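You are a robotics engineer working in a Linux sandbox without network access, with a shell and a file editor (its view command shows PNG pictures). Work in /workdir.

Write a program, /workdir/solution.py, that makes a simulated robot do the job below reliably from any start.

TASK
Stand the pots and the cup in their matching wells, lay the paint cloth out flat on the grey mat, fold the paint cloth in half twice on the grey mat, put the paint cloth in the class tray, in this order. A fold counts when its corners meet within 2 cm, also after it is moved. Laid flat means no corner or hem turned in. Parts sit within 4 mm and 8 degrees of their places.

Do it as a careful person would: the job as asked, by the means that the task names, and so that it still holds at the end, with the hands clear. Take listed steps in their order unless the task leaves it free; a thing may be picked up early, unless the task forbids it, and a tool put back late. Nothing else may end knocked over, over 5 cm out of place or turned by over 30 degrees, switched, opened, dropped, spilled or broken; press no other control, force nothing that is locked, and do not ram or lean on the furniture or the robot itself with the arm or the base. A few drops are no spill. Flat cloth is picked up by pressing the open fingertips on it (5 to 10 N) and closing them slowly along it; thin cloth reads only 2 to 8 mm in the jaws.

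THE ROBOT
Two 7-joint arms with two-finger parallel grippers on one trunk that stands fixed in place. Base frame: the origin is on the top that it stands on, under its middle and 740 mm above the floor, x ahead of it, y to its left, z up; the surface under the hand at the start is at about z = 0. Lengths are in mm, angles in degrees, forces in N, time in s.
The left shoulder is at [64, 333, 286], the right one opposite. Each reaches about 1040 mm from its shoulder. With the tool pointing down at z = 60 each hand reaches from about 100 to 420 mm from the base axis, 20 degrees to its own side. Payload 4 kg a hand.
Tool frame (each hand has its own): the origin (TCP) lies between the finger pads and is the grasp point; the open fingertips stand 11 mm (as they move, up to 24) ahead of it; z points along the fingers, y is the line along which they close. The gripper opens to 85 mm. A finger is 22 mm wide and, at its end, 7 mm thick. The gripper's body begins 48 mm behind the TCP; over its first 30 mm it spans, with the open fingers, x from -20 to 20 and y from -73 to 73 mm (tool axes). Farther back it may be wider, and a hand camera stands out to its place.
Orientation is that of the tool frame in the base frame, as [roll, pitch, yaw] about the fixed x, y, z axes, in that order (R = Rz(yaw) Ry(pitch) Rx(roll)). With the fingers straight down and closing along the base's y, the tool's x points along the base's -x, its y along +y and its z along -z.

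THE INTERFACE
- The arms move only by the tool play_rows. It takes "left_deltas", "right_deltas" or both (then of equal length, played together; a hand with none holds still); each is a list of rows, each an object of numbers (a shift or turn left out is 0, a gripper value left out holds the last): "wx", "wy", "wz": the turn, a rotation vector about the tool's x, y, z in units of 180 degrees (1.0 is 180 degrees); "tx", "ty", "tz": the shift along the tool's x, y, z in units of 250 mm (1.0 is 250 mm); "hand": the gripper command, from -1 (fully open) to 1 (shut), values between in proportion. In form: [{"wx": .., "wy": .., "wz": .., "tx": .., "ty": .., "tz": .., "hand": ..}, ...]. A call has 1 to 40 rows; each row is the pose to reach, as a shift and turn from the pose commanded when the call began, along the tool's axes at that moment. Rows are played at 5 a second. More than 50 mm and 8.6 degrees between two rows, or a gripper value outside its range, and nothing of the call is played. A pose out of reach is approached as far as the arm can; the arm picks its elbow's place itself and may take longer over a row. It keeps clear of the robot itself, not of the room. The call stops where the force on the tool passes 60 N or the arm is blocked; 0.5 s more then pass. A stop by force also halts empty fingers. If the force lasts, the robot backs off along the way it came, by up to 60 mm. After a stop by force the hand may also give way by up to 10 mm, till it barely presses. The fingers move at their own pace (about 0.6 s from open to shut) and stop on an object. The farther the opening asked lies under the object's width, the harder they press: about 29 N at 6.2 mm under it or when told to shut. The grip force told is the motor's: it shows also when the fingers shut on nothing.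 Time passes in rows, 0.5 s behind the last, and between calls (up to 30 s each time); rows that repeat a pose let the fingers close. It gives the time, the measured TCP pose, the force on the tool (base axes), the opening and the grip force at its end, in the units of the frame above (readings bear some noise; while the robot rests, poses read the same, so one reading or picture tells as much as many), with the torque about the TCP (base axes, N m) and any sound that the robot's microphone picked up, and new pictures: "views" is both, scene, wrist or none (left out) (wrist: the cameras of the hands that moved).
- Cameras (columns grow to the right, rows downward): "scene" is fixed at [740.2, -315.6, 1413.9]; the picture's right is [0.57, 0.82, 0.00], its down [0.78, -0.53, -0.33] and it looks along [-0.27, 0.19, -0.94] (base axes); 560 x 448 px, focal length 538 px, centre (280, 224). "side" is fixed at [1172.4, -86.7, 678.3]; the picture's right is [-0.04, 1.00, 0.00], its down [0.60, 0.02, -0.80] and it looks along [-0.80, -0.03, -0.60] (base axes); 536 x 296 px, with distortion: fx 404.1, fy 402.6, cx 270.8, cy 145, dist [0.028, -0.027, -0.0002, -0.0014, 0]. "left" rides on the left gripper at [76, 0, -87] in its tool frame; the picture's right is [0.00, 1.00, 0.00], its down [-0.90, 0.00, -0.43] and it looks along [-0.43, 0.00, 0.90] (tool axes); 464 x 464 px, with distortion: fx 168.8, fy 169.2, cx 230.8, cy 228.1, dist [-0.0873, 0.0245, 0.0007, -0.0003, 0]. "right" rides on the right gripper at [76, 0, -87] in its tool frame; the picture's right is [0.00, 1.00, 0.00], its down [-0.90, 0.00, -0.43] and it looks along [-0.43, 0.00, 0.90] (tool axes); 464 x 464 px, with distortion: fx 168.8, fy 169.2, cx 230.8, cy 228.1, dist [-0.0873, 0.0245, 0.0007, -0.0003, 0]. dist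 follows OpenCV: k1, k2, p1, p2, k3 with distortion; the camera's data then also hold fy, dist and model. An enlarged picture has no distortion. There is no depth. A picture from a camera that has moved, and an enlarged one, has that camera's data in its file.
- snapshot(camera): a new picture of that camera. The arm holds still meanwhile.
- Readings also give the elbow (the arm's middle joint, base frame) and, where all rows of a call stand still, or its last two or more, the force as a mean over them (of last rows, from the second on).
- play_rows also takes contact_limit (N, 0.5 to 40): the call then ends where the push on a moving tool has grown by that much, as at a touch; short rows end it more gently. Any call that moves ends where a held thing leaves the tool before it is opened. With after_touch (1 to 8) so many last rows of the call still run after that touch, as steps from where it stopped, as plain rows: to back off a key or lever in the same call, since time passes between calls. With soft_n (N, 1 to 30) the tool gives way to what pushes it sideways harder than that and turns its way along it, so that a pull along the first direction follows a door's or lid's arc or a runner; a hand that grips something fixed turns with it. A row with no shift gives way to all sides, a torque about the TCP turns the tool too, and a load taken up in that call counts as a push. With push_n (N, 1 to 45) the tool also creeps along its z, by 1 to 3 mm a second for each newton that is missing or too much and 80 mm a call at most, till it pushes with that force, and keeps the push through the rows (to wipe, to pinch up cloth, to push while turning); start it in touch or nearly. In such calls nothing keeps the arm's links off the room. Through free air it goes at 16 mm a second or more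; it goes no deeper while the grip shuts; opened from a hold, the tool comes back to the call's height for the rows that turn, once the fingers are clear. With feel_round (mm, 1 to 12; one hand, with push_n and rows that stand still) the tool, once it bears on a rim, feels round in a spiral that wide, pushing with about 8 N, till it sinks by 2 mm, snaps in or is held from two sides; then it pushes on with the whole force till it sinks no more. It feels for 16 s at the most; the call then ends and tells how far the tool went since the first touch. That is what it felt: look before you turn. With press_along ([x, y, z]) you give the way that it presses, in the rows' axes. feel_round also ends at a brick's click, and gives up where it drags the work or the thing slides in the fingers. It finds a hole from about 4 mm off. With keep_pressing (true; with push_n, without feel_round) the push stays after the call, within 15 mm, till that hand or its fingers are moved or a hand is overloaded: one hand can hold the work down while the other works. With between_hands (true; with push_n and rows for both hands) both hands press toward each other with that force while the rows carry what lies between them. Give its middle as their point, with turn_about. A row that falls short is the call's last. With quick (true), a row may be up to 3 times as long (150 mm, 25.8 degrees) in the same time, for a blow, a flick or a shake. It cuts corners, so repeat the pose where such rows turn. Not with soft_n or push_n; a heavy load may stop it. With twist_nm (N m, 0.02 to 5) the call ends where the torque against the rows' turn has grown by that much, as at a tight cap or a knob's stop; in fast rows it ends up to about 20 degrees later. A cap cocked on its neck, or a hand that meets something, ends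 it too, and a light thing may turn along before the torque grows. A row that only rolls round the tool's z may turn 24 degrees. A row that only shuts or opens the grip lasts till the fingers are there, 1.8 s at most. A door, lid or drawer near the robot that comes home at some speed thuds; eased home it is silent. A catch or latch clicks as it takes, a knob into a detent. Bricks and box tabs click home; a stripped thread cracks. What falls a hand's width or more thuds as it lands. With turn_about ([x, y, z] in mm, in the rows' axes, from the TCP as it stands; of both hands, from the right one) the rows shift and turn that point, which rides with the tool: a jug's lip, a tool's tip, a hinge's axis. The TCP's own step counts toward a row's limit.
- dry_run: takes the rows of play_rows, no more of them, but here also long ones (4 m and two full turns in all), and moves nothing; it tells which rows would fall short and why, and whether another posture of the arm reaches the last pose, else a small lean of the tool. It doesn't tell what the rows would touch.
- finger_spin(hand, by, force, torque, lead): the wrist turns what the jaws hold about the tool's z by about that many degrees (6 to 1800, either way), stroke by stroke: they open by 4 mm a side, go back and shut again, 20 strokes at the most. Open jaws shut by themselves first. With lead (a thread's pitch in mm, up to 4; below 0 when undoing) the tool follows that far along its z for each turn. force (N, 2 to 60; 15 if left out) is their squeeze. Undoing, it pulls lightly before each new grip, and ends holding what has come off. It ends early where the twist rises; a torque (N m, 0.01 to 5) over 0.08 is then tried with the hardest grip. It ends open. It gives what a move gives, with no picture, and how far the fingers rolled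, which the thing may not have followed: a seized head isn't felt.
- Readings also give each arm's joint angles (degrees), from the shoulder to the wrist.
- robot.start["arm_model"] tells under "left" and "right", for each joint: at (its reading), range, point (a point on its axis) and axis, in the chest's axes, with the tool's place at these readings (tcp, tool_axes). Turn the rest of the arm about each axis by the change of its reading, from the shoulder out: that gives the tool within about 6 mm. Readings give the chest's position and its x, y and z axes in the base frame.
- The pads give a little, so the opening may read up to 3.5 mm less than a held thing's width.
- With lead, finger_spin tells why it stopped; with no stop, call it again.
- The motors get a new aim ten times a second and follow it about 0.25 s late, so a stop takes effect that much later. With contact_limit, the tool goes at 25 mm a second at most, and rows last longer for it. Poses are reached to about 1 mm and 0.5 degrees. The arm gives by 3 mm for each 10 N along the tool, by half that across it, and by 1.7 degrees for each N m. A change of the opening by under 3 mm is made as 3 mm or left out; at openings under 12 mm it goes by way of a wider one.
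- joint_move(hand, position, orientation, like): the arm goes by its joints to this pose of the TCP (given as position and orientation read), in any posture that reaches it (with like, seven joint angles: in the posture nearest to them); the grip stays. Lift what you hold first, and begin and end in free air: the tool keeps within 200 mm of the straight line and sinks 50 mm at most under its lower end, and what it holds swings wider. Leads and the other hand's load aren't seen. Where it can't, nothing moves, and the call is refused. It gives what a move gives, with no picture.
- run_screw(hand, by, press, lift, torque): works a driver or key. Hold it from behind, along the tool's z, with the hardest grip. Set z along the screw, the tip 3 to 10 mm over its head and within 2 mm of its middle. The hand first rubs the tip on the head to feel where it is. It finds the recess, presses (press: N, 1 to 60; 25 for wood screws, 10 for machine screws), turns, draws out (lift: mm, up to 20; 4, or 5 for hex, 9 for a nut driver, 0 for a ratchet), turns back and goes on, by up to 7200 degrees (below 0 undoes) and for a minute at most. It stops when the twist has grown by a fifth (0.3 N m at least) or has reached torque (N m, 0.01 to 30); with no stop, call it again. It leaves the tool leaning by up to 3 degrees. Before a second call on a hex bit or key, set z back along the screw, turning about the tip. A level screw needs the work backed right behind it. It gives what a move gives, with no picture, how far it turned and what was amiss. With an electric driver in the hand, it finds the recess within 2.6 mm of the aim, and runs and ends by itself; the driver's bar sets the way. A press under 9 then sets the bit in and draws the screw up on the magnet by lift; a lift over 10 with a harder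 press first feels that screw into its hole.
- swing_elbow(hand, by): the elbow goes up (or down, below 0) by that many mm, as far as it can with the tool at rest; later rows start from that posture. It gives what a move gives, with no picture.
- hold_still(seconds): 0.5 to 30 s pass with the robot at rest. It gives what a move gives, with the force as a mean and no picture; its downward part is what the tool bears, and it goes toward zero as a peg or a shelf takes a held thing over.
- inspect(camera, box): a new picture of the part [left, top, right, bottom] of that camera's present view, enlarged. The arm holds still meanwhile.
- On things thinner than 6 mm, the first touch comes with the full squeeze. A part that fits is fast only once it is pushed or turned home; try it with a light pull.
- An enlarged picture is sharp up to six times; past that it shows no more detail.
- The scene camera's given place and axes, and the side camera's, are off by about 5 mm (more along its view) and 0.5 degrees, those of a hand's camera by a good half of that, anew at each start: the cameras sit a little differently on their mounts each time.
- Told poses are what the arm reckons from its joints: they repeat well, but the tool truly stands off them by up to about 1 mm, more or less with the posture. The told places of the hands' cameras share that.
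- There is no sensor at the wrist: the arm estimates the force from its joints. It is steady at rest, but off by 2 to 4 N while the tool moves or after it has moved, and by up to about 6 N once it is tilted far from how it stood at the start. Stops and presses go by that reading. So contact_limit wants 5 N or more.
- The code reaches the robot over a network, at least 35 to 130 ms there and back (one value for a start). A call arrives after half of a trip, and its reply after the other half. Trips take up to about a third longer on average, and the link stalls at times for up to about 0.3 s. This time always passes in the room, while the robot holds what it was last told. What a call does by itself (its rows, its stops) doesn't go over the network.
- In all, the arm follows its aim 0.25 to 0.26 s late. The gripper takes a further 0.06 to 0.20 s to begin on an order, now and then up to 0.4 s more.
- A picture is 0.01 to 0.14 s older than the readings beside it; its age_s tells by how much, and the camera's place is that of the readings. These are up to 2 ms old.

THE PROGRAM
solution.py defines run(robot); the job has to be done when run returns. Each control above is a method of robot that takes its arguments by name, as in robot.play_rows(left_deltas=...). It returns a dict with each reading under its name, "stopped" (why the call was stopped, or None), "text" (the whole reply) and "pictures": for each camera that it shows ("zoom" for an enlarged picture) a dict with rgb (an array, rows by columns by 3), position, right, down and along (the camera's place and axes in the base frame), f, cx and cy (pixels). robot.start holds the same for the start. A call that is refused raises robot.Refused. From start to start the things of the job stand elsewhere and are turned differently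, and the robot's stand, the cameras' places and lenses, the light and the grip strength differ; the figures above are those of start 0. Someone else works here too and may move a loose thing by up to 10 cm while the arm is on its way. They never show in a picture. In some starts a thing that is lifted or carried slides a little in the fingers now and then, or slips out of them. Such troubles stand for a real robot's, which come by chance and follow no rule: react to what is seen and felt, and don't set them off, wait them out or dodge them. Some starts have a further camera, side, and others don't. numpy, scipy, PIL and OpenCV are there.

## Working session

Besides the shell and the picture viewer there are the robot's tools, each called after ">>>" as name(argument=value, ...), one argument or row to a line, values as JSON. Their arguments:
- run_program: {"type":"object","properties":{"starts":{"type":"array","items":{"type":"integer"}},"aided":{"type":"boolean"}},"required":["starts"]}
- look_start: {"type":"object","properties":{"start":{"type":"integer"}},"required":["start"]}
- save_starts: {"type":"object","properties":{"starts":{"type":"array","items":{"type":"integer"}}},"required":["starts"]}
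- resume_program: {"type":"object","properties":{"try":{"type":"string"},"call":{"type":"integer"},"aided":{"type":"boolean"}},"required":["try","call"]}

Start 0 reads:
t: 0.0
left_position: [453.2, -79.7, 313.9]
left_orientation: [-179.9, 0.1, -180.0]
left_ft_force: [0.0, 0.0, 0.0]
left_torque: [0.0, 0.0, 0.0]
left_finger_gap: 85.1
left_gripper_force: 0.1
left_joint angles: [50.4, 36.9, 9.8, 53.1, -5.8, 90.3, 137.4]
left_elbow: [226.0, 138.1, 622.1]
right_position: [488.4, -514.5, 308.6]
right_orientation: [-180.0, 0.0, -180.0]
right_ft_force: [0.0, 0.0, 0.0]
right_torque: [0.0, 0.0, 0.0]
right_finger_gap: 85.1
right_gripper_force: 0.0
right_joint angles: [5.9, 25.8, 46.7, 79.8, -18.6, 82.2, -139.7]
right_elbow: [247.0, -318.1, 663.2]
chest position: [0.0, -0.0, 285.7]
chest axes: [[1.0, 0.0, 0.0], [0.0, 1.0, 0.0], [0.0, 0.0, 1.0]]
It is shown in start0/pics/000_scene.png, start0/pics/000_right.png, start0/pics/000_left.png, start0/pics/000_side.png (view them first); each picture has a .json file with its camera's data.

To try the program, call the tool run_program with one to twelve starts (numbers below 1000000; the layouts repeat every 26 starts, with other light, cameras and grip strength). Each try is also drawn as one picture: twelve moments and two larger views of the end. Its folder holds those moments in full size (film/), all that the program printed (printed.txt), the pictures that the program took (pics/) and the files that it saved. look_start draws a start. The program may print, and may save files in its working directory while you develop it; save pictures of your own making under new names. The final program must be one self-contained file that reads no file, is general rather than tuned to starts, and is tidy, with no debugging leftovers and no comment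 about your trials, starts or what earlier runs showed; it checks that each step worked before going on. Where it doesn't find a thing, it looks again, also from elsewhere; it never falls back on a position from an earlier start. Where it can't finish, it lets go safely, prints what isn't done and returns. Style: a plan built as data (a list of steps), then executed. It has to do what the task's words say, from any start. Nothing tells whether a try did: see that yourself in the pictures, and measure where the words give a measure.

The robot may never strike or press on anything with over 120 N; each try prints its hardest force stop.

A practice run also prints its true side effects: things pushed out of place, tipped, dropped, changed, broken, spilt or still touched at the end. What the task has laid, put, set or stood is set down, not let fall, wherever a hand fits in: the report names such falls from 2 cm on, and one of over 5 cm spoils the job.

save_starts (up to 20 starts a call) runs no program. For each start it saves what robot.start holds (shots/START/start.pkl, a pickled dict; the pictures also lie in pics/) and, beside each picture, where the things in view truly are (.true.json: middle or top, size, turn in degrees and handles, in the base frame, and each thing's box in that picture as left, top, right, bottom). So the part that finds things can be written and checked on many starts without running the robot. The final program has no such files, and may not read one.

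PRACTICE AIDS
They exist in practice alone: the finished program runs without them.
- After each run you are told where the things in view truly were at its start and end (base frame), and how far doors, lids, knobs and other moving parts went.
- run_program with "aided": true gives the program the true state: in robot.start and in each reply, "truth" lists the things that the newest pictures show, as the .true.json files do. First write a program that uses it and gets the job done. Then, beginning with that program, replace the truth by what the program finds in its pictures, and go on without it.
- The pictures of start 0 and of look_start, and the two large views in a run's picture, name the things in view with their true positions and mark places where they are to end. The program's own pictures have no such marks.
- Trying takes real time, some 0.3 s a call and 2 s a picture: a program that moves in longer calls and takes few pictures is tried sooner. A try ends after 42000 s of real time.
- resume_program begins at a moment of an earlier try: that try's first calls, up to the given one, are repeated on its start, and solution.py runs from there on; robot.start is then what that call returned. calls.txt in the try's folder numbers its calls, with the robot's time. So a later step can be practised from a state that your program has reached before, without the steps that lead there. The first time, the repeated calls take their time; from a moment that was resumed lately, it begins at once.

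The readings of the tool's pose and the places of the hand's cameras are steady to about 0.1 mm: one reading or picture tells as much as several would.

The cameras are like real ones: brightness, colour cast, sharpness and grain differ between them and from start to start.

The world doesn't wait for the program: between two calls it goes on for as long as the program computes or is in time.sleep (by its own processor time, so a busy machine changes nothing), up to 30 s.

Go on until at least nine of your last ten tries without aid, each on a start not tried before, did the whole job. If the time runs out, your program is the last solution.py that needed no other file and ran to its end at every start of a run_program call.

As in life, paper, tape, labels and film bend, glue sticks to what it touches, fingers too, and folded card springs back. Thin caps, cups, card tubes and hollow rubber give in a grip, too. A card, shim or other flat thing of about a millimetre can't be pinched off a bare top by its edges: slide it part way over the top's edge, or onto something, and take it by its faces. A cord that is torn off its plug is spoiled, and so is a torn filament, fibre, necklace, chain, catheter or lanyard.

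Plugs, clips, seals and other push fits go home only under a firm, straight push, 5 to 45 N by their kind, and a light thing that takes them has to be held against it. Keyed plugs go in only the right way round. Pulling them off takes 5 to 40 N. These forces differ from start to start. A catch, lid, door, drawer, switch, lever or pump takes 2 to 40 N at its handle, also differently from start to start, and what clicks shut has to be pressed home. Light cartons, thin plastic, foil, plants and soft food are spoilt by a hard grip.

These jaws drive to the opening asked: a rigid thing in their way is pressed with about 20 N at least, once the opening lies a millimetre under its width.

```bash
cd /workdir; ls -laR . | head -50; cat start0/pics/*.json; nproc; free -g; python3 -V; pip list 2>/dev/null
```

```text
.:
total 16
drwxr-xr-x  4 agent agent 4096 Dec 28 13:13 .
drwxr-xr-x 22 root  root  4096 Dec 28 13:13 ..
drwxr-xr-x  2 agent agent 4096 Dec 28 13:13 pics
drwxr-xr-x  3 agent agent 4096 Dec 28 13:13 start0

./pics:
total 8
drwxr-xr-x 2 agent agent 4096 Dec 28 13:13 .
drwxr-xr-x 4 agent agent 4096 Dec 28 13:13 ..

./start0:
total 12
drwxr-xr-x 3 agent agent 4096 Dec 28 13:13 .
drwxr-xr-x 4 agent agent 4096 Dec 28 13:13 ..
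drwxr-xr-x 2 agent agent 4096 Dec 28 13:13 pics

./start0/pics:
total 1256
drwxr-xr-x 2 agent agent   4096 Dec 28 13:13 .
drwxr-xr-x 3 agent agent   4096 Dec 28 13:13 ..
-rw-r--r-- 1 agent agent    266 Jan  1  1970 000_left.json
-rw-r--r-- 1 agent agent 298652 Jan  1  1970 000_left.png
-rw-r--r-- 1 agent agent    272 Jan  1  1970 000_right.json
-rw-r--r-- 1 agent agent 321218 Jan  1  1970 000_right.png
-rw-r--r-- 1 agent agent    195 Jan  1  1970 000_scene.json
-rw-r--r-- 1 agent agent 416236 Jan  1  1970 000_scene.png
-rw-r--r-- 1 agent agent    272 Jan  1  1970 000_side.json
-rw-r--r-- 1 agent agent 219589 Jan  1  1970 000_side.png
{"position": [376.0, -79.8, 400.7], "right": [-0.002, 1.0, -0.002], "down": [0.9028, 0.0027, 0.43], "along": [0.43, -0.001, -0.9028], "f": 168.8, "cx": 230.8, "cy": 228.1, "fy": 169.2, "dist": [-0.0873, 0.0245, 0.0007, -0.0003, 0], "model": "radial", "age_s": 0.042}{"position": [412.3, -516.6, 395.6], "right": [-0.0014, 1.0, -0.0008], "down": [0.9038, 0.0017, 0.428], "along": [0.428, -0.0001, -0.9038], "f": 168.8, "cx": 230.8, "cy": 228.1, "fy": 169.2, "dist": [-0.0873, 0.0245, 0.0007, -0.0003, 0], "model": "radial", "age_s": 0.044}{"position": [740.2, -315.6, 1413.9], "right": [0.5651, 0.825, 0.0], "down": [0.7795, -0.5339, -0.3277], "along": [-0.2704, 0.1852, -0.9448], "f": 538.1, "cx": 280.0, "cy": 224.0, "age_s": 0.025}{"position": [1172.4, -86.7, 678.3], "right": [-0.0351, 0.9994, 0.0], "down": [0.6026, 0.0212, -0.7977], "along": [-0.7972, -0.028, -0.603], "f": 404.1, "cx": 270.8, "cy": 145.0, "fy": 402.6, "dist": [0.028, -0.027, -0.0002, -0.0014, 0], "model": "radial", "age_s": 0.019}2
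               total        used        free      shared  buff/cache   available
Mem:               3           0           3           0           0           3
Swap:              0           0           0
Python 3.13.15
```

View /workdir/start0/pics/000_scene.png

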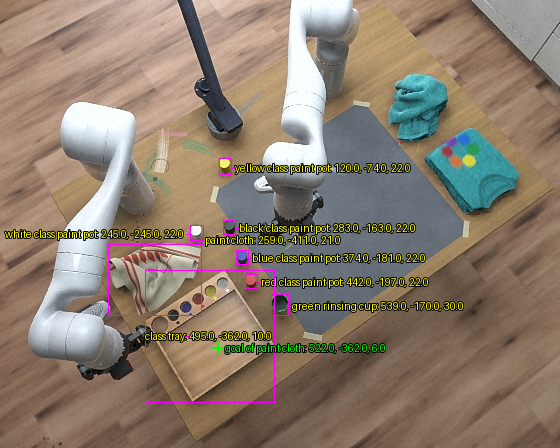

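View /workdir/start0/pics/000_right.png

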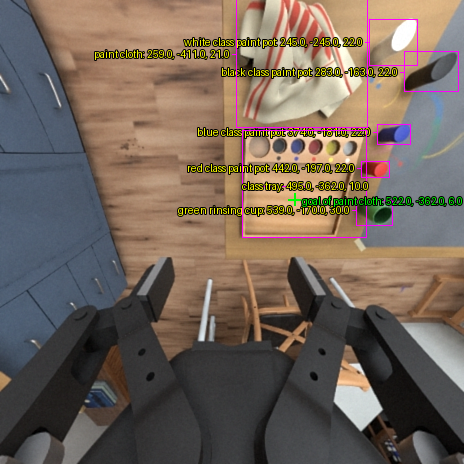

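View /workdir/start0/pics/000_left.png

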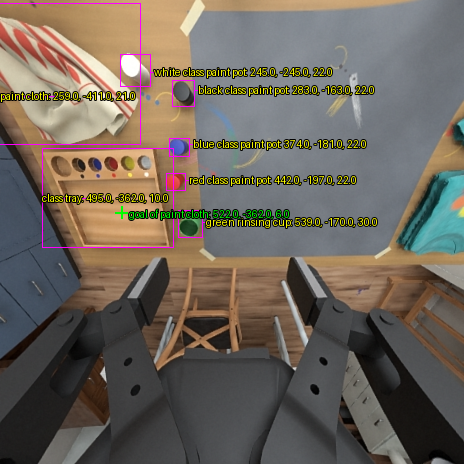

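View /workdir/start0/pics/000_side.png

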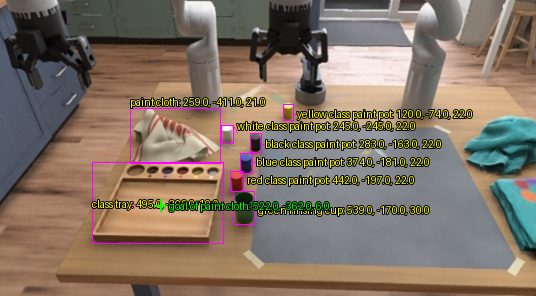

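>>> save_starts(
  starts=[0,1,2,3,4,5,6,7,8,9,10,11,12,13,14,15,16,17,18,19],
)

```text
shots/0: start.pkl, pics/000_scene.true.json, pics/000_right.true.json, pics/000_left.true.json, pics/000_side.true.json
shots/1: start.pkl, pics/000_scene.true.json, pics/000_right.true.json, pics/000_left.true.json, pics/000_side.true.json
shots/2: start.pkl, pics/000_scene.true.json, pics/000_right.true.json, pics/000_left.true.json, pics/000_side.true.json
shots/3: start.pkl, pics/000_scene.true.json, pics/000_right.true.json, pics/000_left.true.json, pics/000_side.true.json
shots/4: start.pkl, pics/000_scene.true.json, pics/000_right.true.json, pics/000_left.true.json, pics/000_side.true.json
shots/5: start.pkl, pics/000_scene.true.json, pics/000_right.true.json, pics/000_left.true.json, pics/000_side.true.json
shots/6: start.pkl, pics/000_scene.true.json, pics/000_right.true.json, pics/000_left.true.json, pics/000_side.true.json
shots/7: start.pkl, pics/000_scene.true.json, pics/000_right.true.json, pics/000_left.true.json, pics/000_side.true.json
shots/8: start.pkl, pics/000_scene.true.json, pics/000_right.true.json, pics/000_left.true.json, pics/000_side.true.json
shots/9: start.pkl, pics/000_scene.true.json, pics/000_right.true.json, pics/000_left.true.json, pics/000_side.true.json
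shots/10: start.pkl, pics/000_scene.true.json, pics/000_right.true.json, pics/000_left.true.json, pics/000_side.true.json
shots/11: start.pkl, pics/000_scene.true.json, pics/000_right.true.json, pics/000_left.true.json, pics/000_side.true.json
shots/12: start.pkl, pics/000_scene.true.json, pics/000_right.true.json, pics/000_left.true.json, pics/000_side.true.json
shots/13: start.pkl, pics/000_scene.true.json, pics/000_right.true.json, pics/000_left.true.json, pics/000_side.true.json
shots/14: start.pkl, pics/000_scene.true.json, pics/000_right.true.json, pics/000_left.true.json, pics/000_side.true.json
shots/15: start.pkl, pics/000_scene.true.json, pics/000_right.true.json, pics/000_left.true.json, pics/000_side.true.json
shots/16: start.pkl, pics/000_scene.true.json, pics/000_right.true.json, pics/000_left.true.json, pics/000_side.true.json
shots/17: start.pkl, pics/000_scene.true.json, pics/000_right.true.json, pics/000_left.true.json, pics/000_side.true.json
shots/18: start.pkl, pics/000_scene.true.json, pics/000_right.true.json, pics/000_left.true.json, pics/000_side.true.json
shots/19: start.pkl, pics/000_scene.true.json, pics/000_right.true.json, pics/000_left.true.json, pics/000_side.true.json
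```

```bash
cd /workdir; ls -R shots | head -40; python3 -c "
import numpy, scipy, cv2, PIL; print(numpy.__version__, scipy.__version__, cv2.__version__, PIL.__version__)"; python3 -c "import torch" ; python3 -c "import sklearn"; python3 -c "import matplotlib"; python3 -c "import mujoco"; which gcc g++ cc
```

```text
shots:
0
1
10
11
12
13
14
15
16
17
18
19
2
3
4
5
6
7
8
9

shots/0:
pics
start.pkl

shots/0/pics:
000_left.json
000_left.png
000_left.true.json
000_right.json
000_right.png
000_right.true.json
000_scene.json
000_scene.png
000_scene.true.json
000_side.json
000_side.png
000_side.true.json

2.3.5 1.16.1 4.12.0 12.3.0Traceback (most recent call last):
  File "<string>", line 1, in <module>
    import torch
ModuleNotFoundError: No module named 'torch'
Traceback (most recent call last):
  File "<string>", line 1, in <module>
    import sklearn
ModuleNotFoundError: No module named 'sklearn'
Traceback (most recent call last):
  File "<string>", line 1, in <module>
    import matplotlib
ModuleNotFoundError: No module named 'matplotlib'
which: no gcc in (/usr/local/sbin:/usr/local/bin:/usr/sbin:/usr/bin:/sbin:/bin)
which: no g++ in (/usr/local/sbin:/usr/local/bin:/usr/sbin:/usr/bin:/sbin:/bin)
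which: no cc in (/usr/local/sbin:/usr/local/bin:/usr/sbin:/usr/bin:/sbin:/bin)
```

>>> save_starts(
  starts=[20,21,22,23,24,25,26,27,28,29,30,31,32,33,34,35,36,37,38,39],
)

```text
shots/20: start.pkl, pics/000_scene.true.json, pics/000_right.true.json, pics/000_left.true.json, pics/000_side.true.json
shots/21: start.pkl, pics/000_scene.true.json, pics/000_right.true.json, pics/000_left.true.json, pics/000_side.true.json
shots/22: start.pkl, pics/000_scene.true.json, pics/000_right.true.json, pics/000_left.true.json, pics/000_side.true.json
shots/23: start.pkl, pics/000_scene.true.json, pics/000_right.true.json, pics/000_left.true.json, pics/000_side.true.json
shots/24: start.pkl, pics/000_scene.true.json, pics/000_right.true.json, pics/000_left.true.json, pics/000_side.true.json
shots/25: start.pkl, pics/000_scene.true.json, pics/000_right.true.json, pics/000_left.true.json, pics/000_side.true.json
shots/26: start.pkl, pics/000_scene.true.json, pics/000_right.true.json, pics/000_left.true.json, pics/000_side.true.json
shots/27: start.pkl, pics/000_scene.true.json, pics/000_right.true.json, pics/000_left.true.json, pics/000_side.true.json
shots/28: start.pkl, pics/000_scene.true.json, pics/000_right.true.json, pics/000_left.true.json, pics/000_side.true.json
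shots/29: start.pkl, pics/000_scene.true.json, pics/000_right.true.json, pics/000_left.true.json, pics/000_side.true.json
shots/30: start.pkl, pics/000_scene.true.json, pics/000_right.true.json, pics/000_left.true.json, pics/000_side.true.json
shots/31: start.pkl, pics/000_scene.true.json, pics/000_right.true.json, pics/000_left.true.json, pics/000_side.true.json
shots/32: start.pkl, pics/000_scene.true.json, pics/000_right.true.json, pics/000_left.true.json, pics/000_side.true.json
shots/33: start.pkl, pics/000_scene.true.json, pics/000_right.true.json, pics/000_left.true.json, pics/000_side.true.json
shots/34: start.pkl, pics/000_scene.true.json, pics/000_right.true.json, pics/000_left.true.json, pics/000_side.true.json
shots/35: start.pkl, pics/000_scene.true.json, pics/000_right.true.json, pics/000_left.true.json, pics/000_side.true.json
shots/36: start.pkl, pics/000_scene.true.json, pics/000_right.true.json, pics/000_left.true.json, pics/000_side.true.json
shots/37: start.pkl, pics/000_scene.true.json, pics/000_right.true.json, pics/000_left.true.json, pics/000_side.true.json
shots/38: start.pkl, pics/000_scene.true.json, pics/000_right.true.json, pics/000_left.true.json, pics/000_side.true.json
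shots/39: start.pkl, pics/000_scene.true.json, pics/000_right.true.json, pics/000_left.true.json, pics/000_side.true.json
```

```bash
cd /workdir; cat shots/0/pics/000_scene.true.json; echo; python3 -c "
import pickle
s=pickle.load(open('shots/0/start.pkl','rb'))
for k,v in s.items():
    if k=='pictures':
        for c,p in v.items(): print(c,{a:(b if a!='rgb' else b.shape) for a,b in p.items()})
    else: print(k,repr(v))
"
```

```text
{"time_s": 0.0, "things": [{"name": "white class paint pot", "centre": [245.0, -245.0, 22.0], "size": [30.0, 30.0, 44.0], "yaw": -40.0, "tilt": 0, "foot_top_z": [0.0, 44.0], "box": [190, 225, 203, 240]}, {"name": "yellow class paint pot", "centre": [120.0, -74.0, 22.0], "size": [30.0, 30.0, 44.0], "yaw": -73.0, "tilt": 0, "foot_top_z": [0.0, 44.0], "box": [219, 158, 231, 174]}, {"name": "red class paint pot", "centre": [442.0, -197.0, 22.0], "size": [30.0, 30.0, 44.0], "yaw": -99.0, "tilt": 0, "foot_top_z": [0.0, 44.0], "box": [245, 274, 257, 288]}, {"name": "blue class paint pot", "centre": [374.0, -181.0, 22.0], "size": [30.0, 30.0, 44.0], "yaw": -54.0, "tilt": 0, "foot_top_z": [0.0, 44.0], "box": [236, 250, 248, 264]}, {"name": "black class paint pot", "centre": [283.0, -163.0, 22.0], "size": [30.0, 30.0, 44.0], "yaw": -77.0, "tilt": 0, "foot_top_z": [0.0, 44.0], "box": [223, 220, 235, 234]}, {"name": "green rinsing cup", "centre": [539.0, -170.0, 30.0], "size": [45.0, 44.0, 60.0], "yaw": -109.0, "tilt": 0, "foot_top_z": [0.0, 60.0], "box": [271, 294, 288, 315]}, {"name": "paint cloth", "centre": [259.0, -411.0, 21.0], "corners": [[348.0, -490.0, 1.0], [296.0, -269.0, 1.0], [236.0, -306.0, 1.0], [194.0, -482.0, 47.0]], "top_z": 82.0, "own_corners": [[284.0, -421.0, 1.0], [195.0, -478.0, 1.0], [350.0, -474.0, 1.0], [284.0, -260.0, 2.0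]], "lies_open": 0.28, "box": [108, 244, 201, 315]}, {"name": "grey mat", "top": [410.0, 120.0, 0.0], "size": [540.0, 500.0], "yaw": -90.0}, {"name": "class tray", "top": [522.0, -362.0, 6.0], "size": [234.0, 174.0], "yaw": -90.0}, {"name": "class tray", "centre": [495.0, -362.0, 10.0], "size": [246.0, 240.0, 20.0], "yaw": -90.0, "tilt": 0, "foot_top_z": [0.0, 20.0], "box": [145, 270, 274, 402]}]}
stopped None
text 't: 0.0\nleft_position: [453.2, -79.7, 313.9]\nleft_orientation: [-179.9, 0.1, -180.0]\nleft_ft_force: [0.0, 0.0, 0.0]\nleft_torque: [0.0, 0.0, 0.0]\nleft_finger_gap: 85.1\nleft_gripper_force: 0.1\nleft_joint angles: [50.4, 36.9, 9.8, 53.1, -5.8, 90.3, 137.4]\nleft_elbow: [226.0, 138.1, 622.1]\nright_position: [488.4, -514.5, 308.6]\nright_orientation: [-180.0, 0.0, -180.0]\nright_ft_force: [0.0, 0.0, 0.0]\nright_torque: [0.0, 0.0, 0.0]\nright_finger_gap: 85.1\nright_gripper_force: 0.0\nright_joint angles: [5.9, 25.8, 46.7, 79.8, -18.6, 82.2, -139.7]\nright_elbow: [247.0, -318.1, 663.2]\nchest position: [0.0, -0.0, 285.7]\nchest axes: [[1.0, 0.0, 0.0], [0.0, 1.0, 0.0], [0.0, 0.0, 1.0]]'
t 0.0
left_position [453.2, -79.7, 313.9]
left_orientation [-179.9, 0.1, -180.0]
left_ft_force [0.0, 0.0, 0.0]
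left_torque [0.0, 0.0, 0.0]
left_finger_gap 85.1
left_gripper_force 0.1
left_joint angles [50.4, 36.9, 9.8, 53.1, -5.8, 90.3, 137.4]
left_elbow [226.0, 138.1, 622.1]
right_position [488.4, -514.5, 308.6]
right_orientation [-180.0, 0.0, -180.0]
right_ft_force [0.0, 0.0, 0.0]
right_torque [0.0, 0.0, 0.0]
right_finger_gap 85.1
right_gripper_force 0.0
right_joint angles [5.9, 25.8, 46.7, 79.8, -18.6, 82.2, -139.7]
right_elbow [247.0, -318.1, 663.2]
chest position [0.0, -0.0, 285.7]
chest axes [[1.0, 0.0, 0.0], [0.0, 1.0, 0.0], [0.0, 0.0, 1.0]]
scene {'position': array([ 740.2, -315.6, 1413.9]), 'right': array([0.5651, 0.825 , 0.    ]), 'down': array([ 0.7795, -0.5339, -0.3277]), 'along': array([-0.2704,  0.1852, -0.9448]), 'f': 538.1, 'cx': 280.0, 'cy': 224.0, 'age_s': 0.025, 'rgb': (448, 560, 3)}
right {'position': array([ 412.3, -516.6,  395.6]), 'right': array([-1.4e-03,  1.0e+00, -8.0e-04]), 'down': array([0.9038, 0.0017, 0.428 ]), 'along': array([ 4.280e-01, -1.000e-04, -9.038e-01]), 'f': 168.8, 'cx': 230.8, 'cy': 228.1, 'fy': 169.2, 'dist': array([-0.0873,  0.0245,  0.0007, -0.0003,  0.    ]), 'model': 'radial', 'age_s': 0.044, 'rgb': (464, 464, 3)}
left {'position': array([376. , -79.8, 400.7]), 'right': array([-0.002,  1.   , -0.002]), 'down': array([0.9028, 0.0027, 0.43  ]), 'along': array([ 0.43  , -0.001 , -0.9028]), 'f': 168.8, 'cx': 230.8, 'cy': 228.1, 'fy': 169.2, 'dist': array([-0.0873,  0.0245,  0.0007, -0.0003,  0.    ]), 'model': 'radial', 'age_s': 0.042, 'rgb': (464, 464, 3)}
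side {'position': array([1172.4,  -86.7,  678.3]), 'right': array([-0.0351,  0.9994,  0.    ]), 'down': array([ 0.6026,  0.0212, -0.7977]), 'along': array([-0.7972, -0.028 , -0.603 ]), 'f': 404.1, 'cx': 270.8, 'cy': 145.0, 'fy': 402.6, 'dist': array([ 0.028 , -0.027 , -0.0002, -0.0014,  0.    ]), 'model': 'radial', 'age_s': 0.019, 'rgb': (296, 536, 3)}
arm_model {'left': {'at': [50.41, 36.87, 9.79, 53.11, -5.83, 90.3, 137.38], 'range': [[-175.0, 175.0], [-126.0, 126.0], [-175.0, 175.0], [2.0, 145.0], [-175.0, 175.0], [-117.0, 117.0], [-175.0, 175.0]], 'point': [[60.0, 330.0, -128.3], [64.1, 333.4, 0.0], [149.5, 240.2, 168.3], [225.7, 138.3, 336.0], [374.8, -7.5, 336.8], [452.7, -79.3, 337.6], [452.9, -79.6, 170.2]], 'axis': [[0.0, 0.0, -1.0], [0.7706, 0.6373, 0.0], [0.3824, -0.4624, 0.8], [0.6727, 0.7329, 0.102], [0.7362, -0.6767, 0.0072], [0.6767, 0.7362, 0.0004], [0.0018, -0.001, -1.0]], 'slides': [False, False, False, False, False, False, False], 'tcp': [453.1, -79.7, 28.1], 'tool_axes': [[-1.0, -0.0006, -0.0018], [-0.0006, 1.0, -0.001], [0.0018, -0.001, -1.0]]}, 'right': {'at': [5.93, 25.8, 46.67, 79.83, -18.63, 82.25, -139.65], 'range': [[-175.0, 175.0], [-126.0, 126.0], [-175.0, 175.0], [2.0, 145.0], [-175.0, 175.0], [-117.0, 117.0], [-175.0, 175.0]], 'point': [[60.0, -330.0, -128.3], [60.6, -335.3, 0.0], [152.3, -332.2, 189.4], [247.1, -318.0, 376.8], [408.2, -446.9, 346.7], [488.3, -514.7, 332.4], [488.4, -514.6, 164.9]], 'axis': [[0.0, 0.0, 1.0], [-0.1032, 0.9947, 0.0], [-0.4329, -0.0449, -0.9003], [0.5806, 0.7501, -0.3166], [-0.7552, 0.6415, 0.135], [0.6474, 0.7621, 0.0], [0.0001, -0.0001, 1.0]], 'slides': [False, False, False, False, False, False, False], 'tcp': [488.4, -514.6, 22.9], 'tool_axes': [[-1.0, 0.0, 0.0001], [0.0, 1.0, 0.0001], [-0.0001, 0.0001, -1.0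]]}}
```

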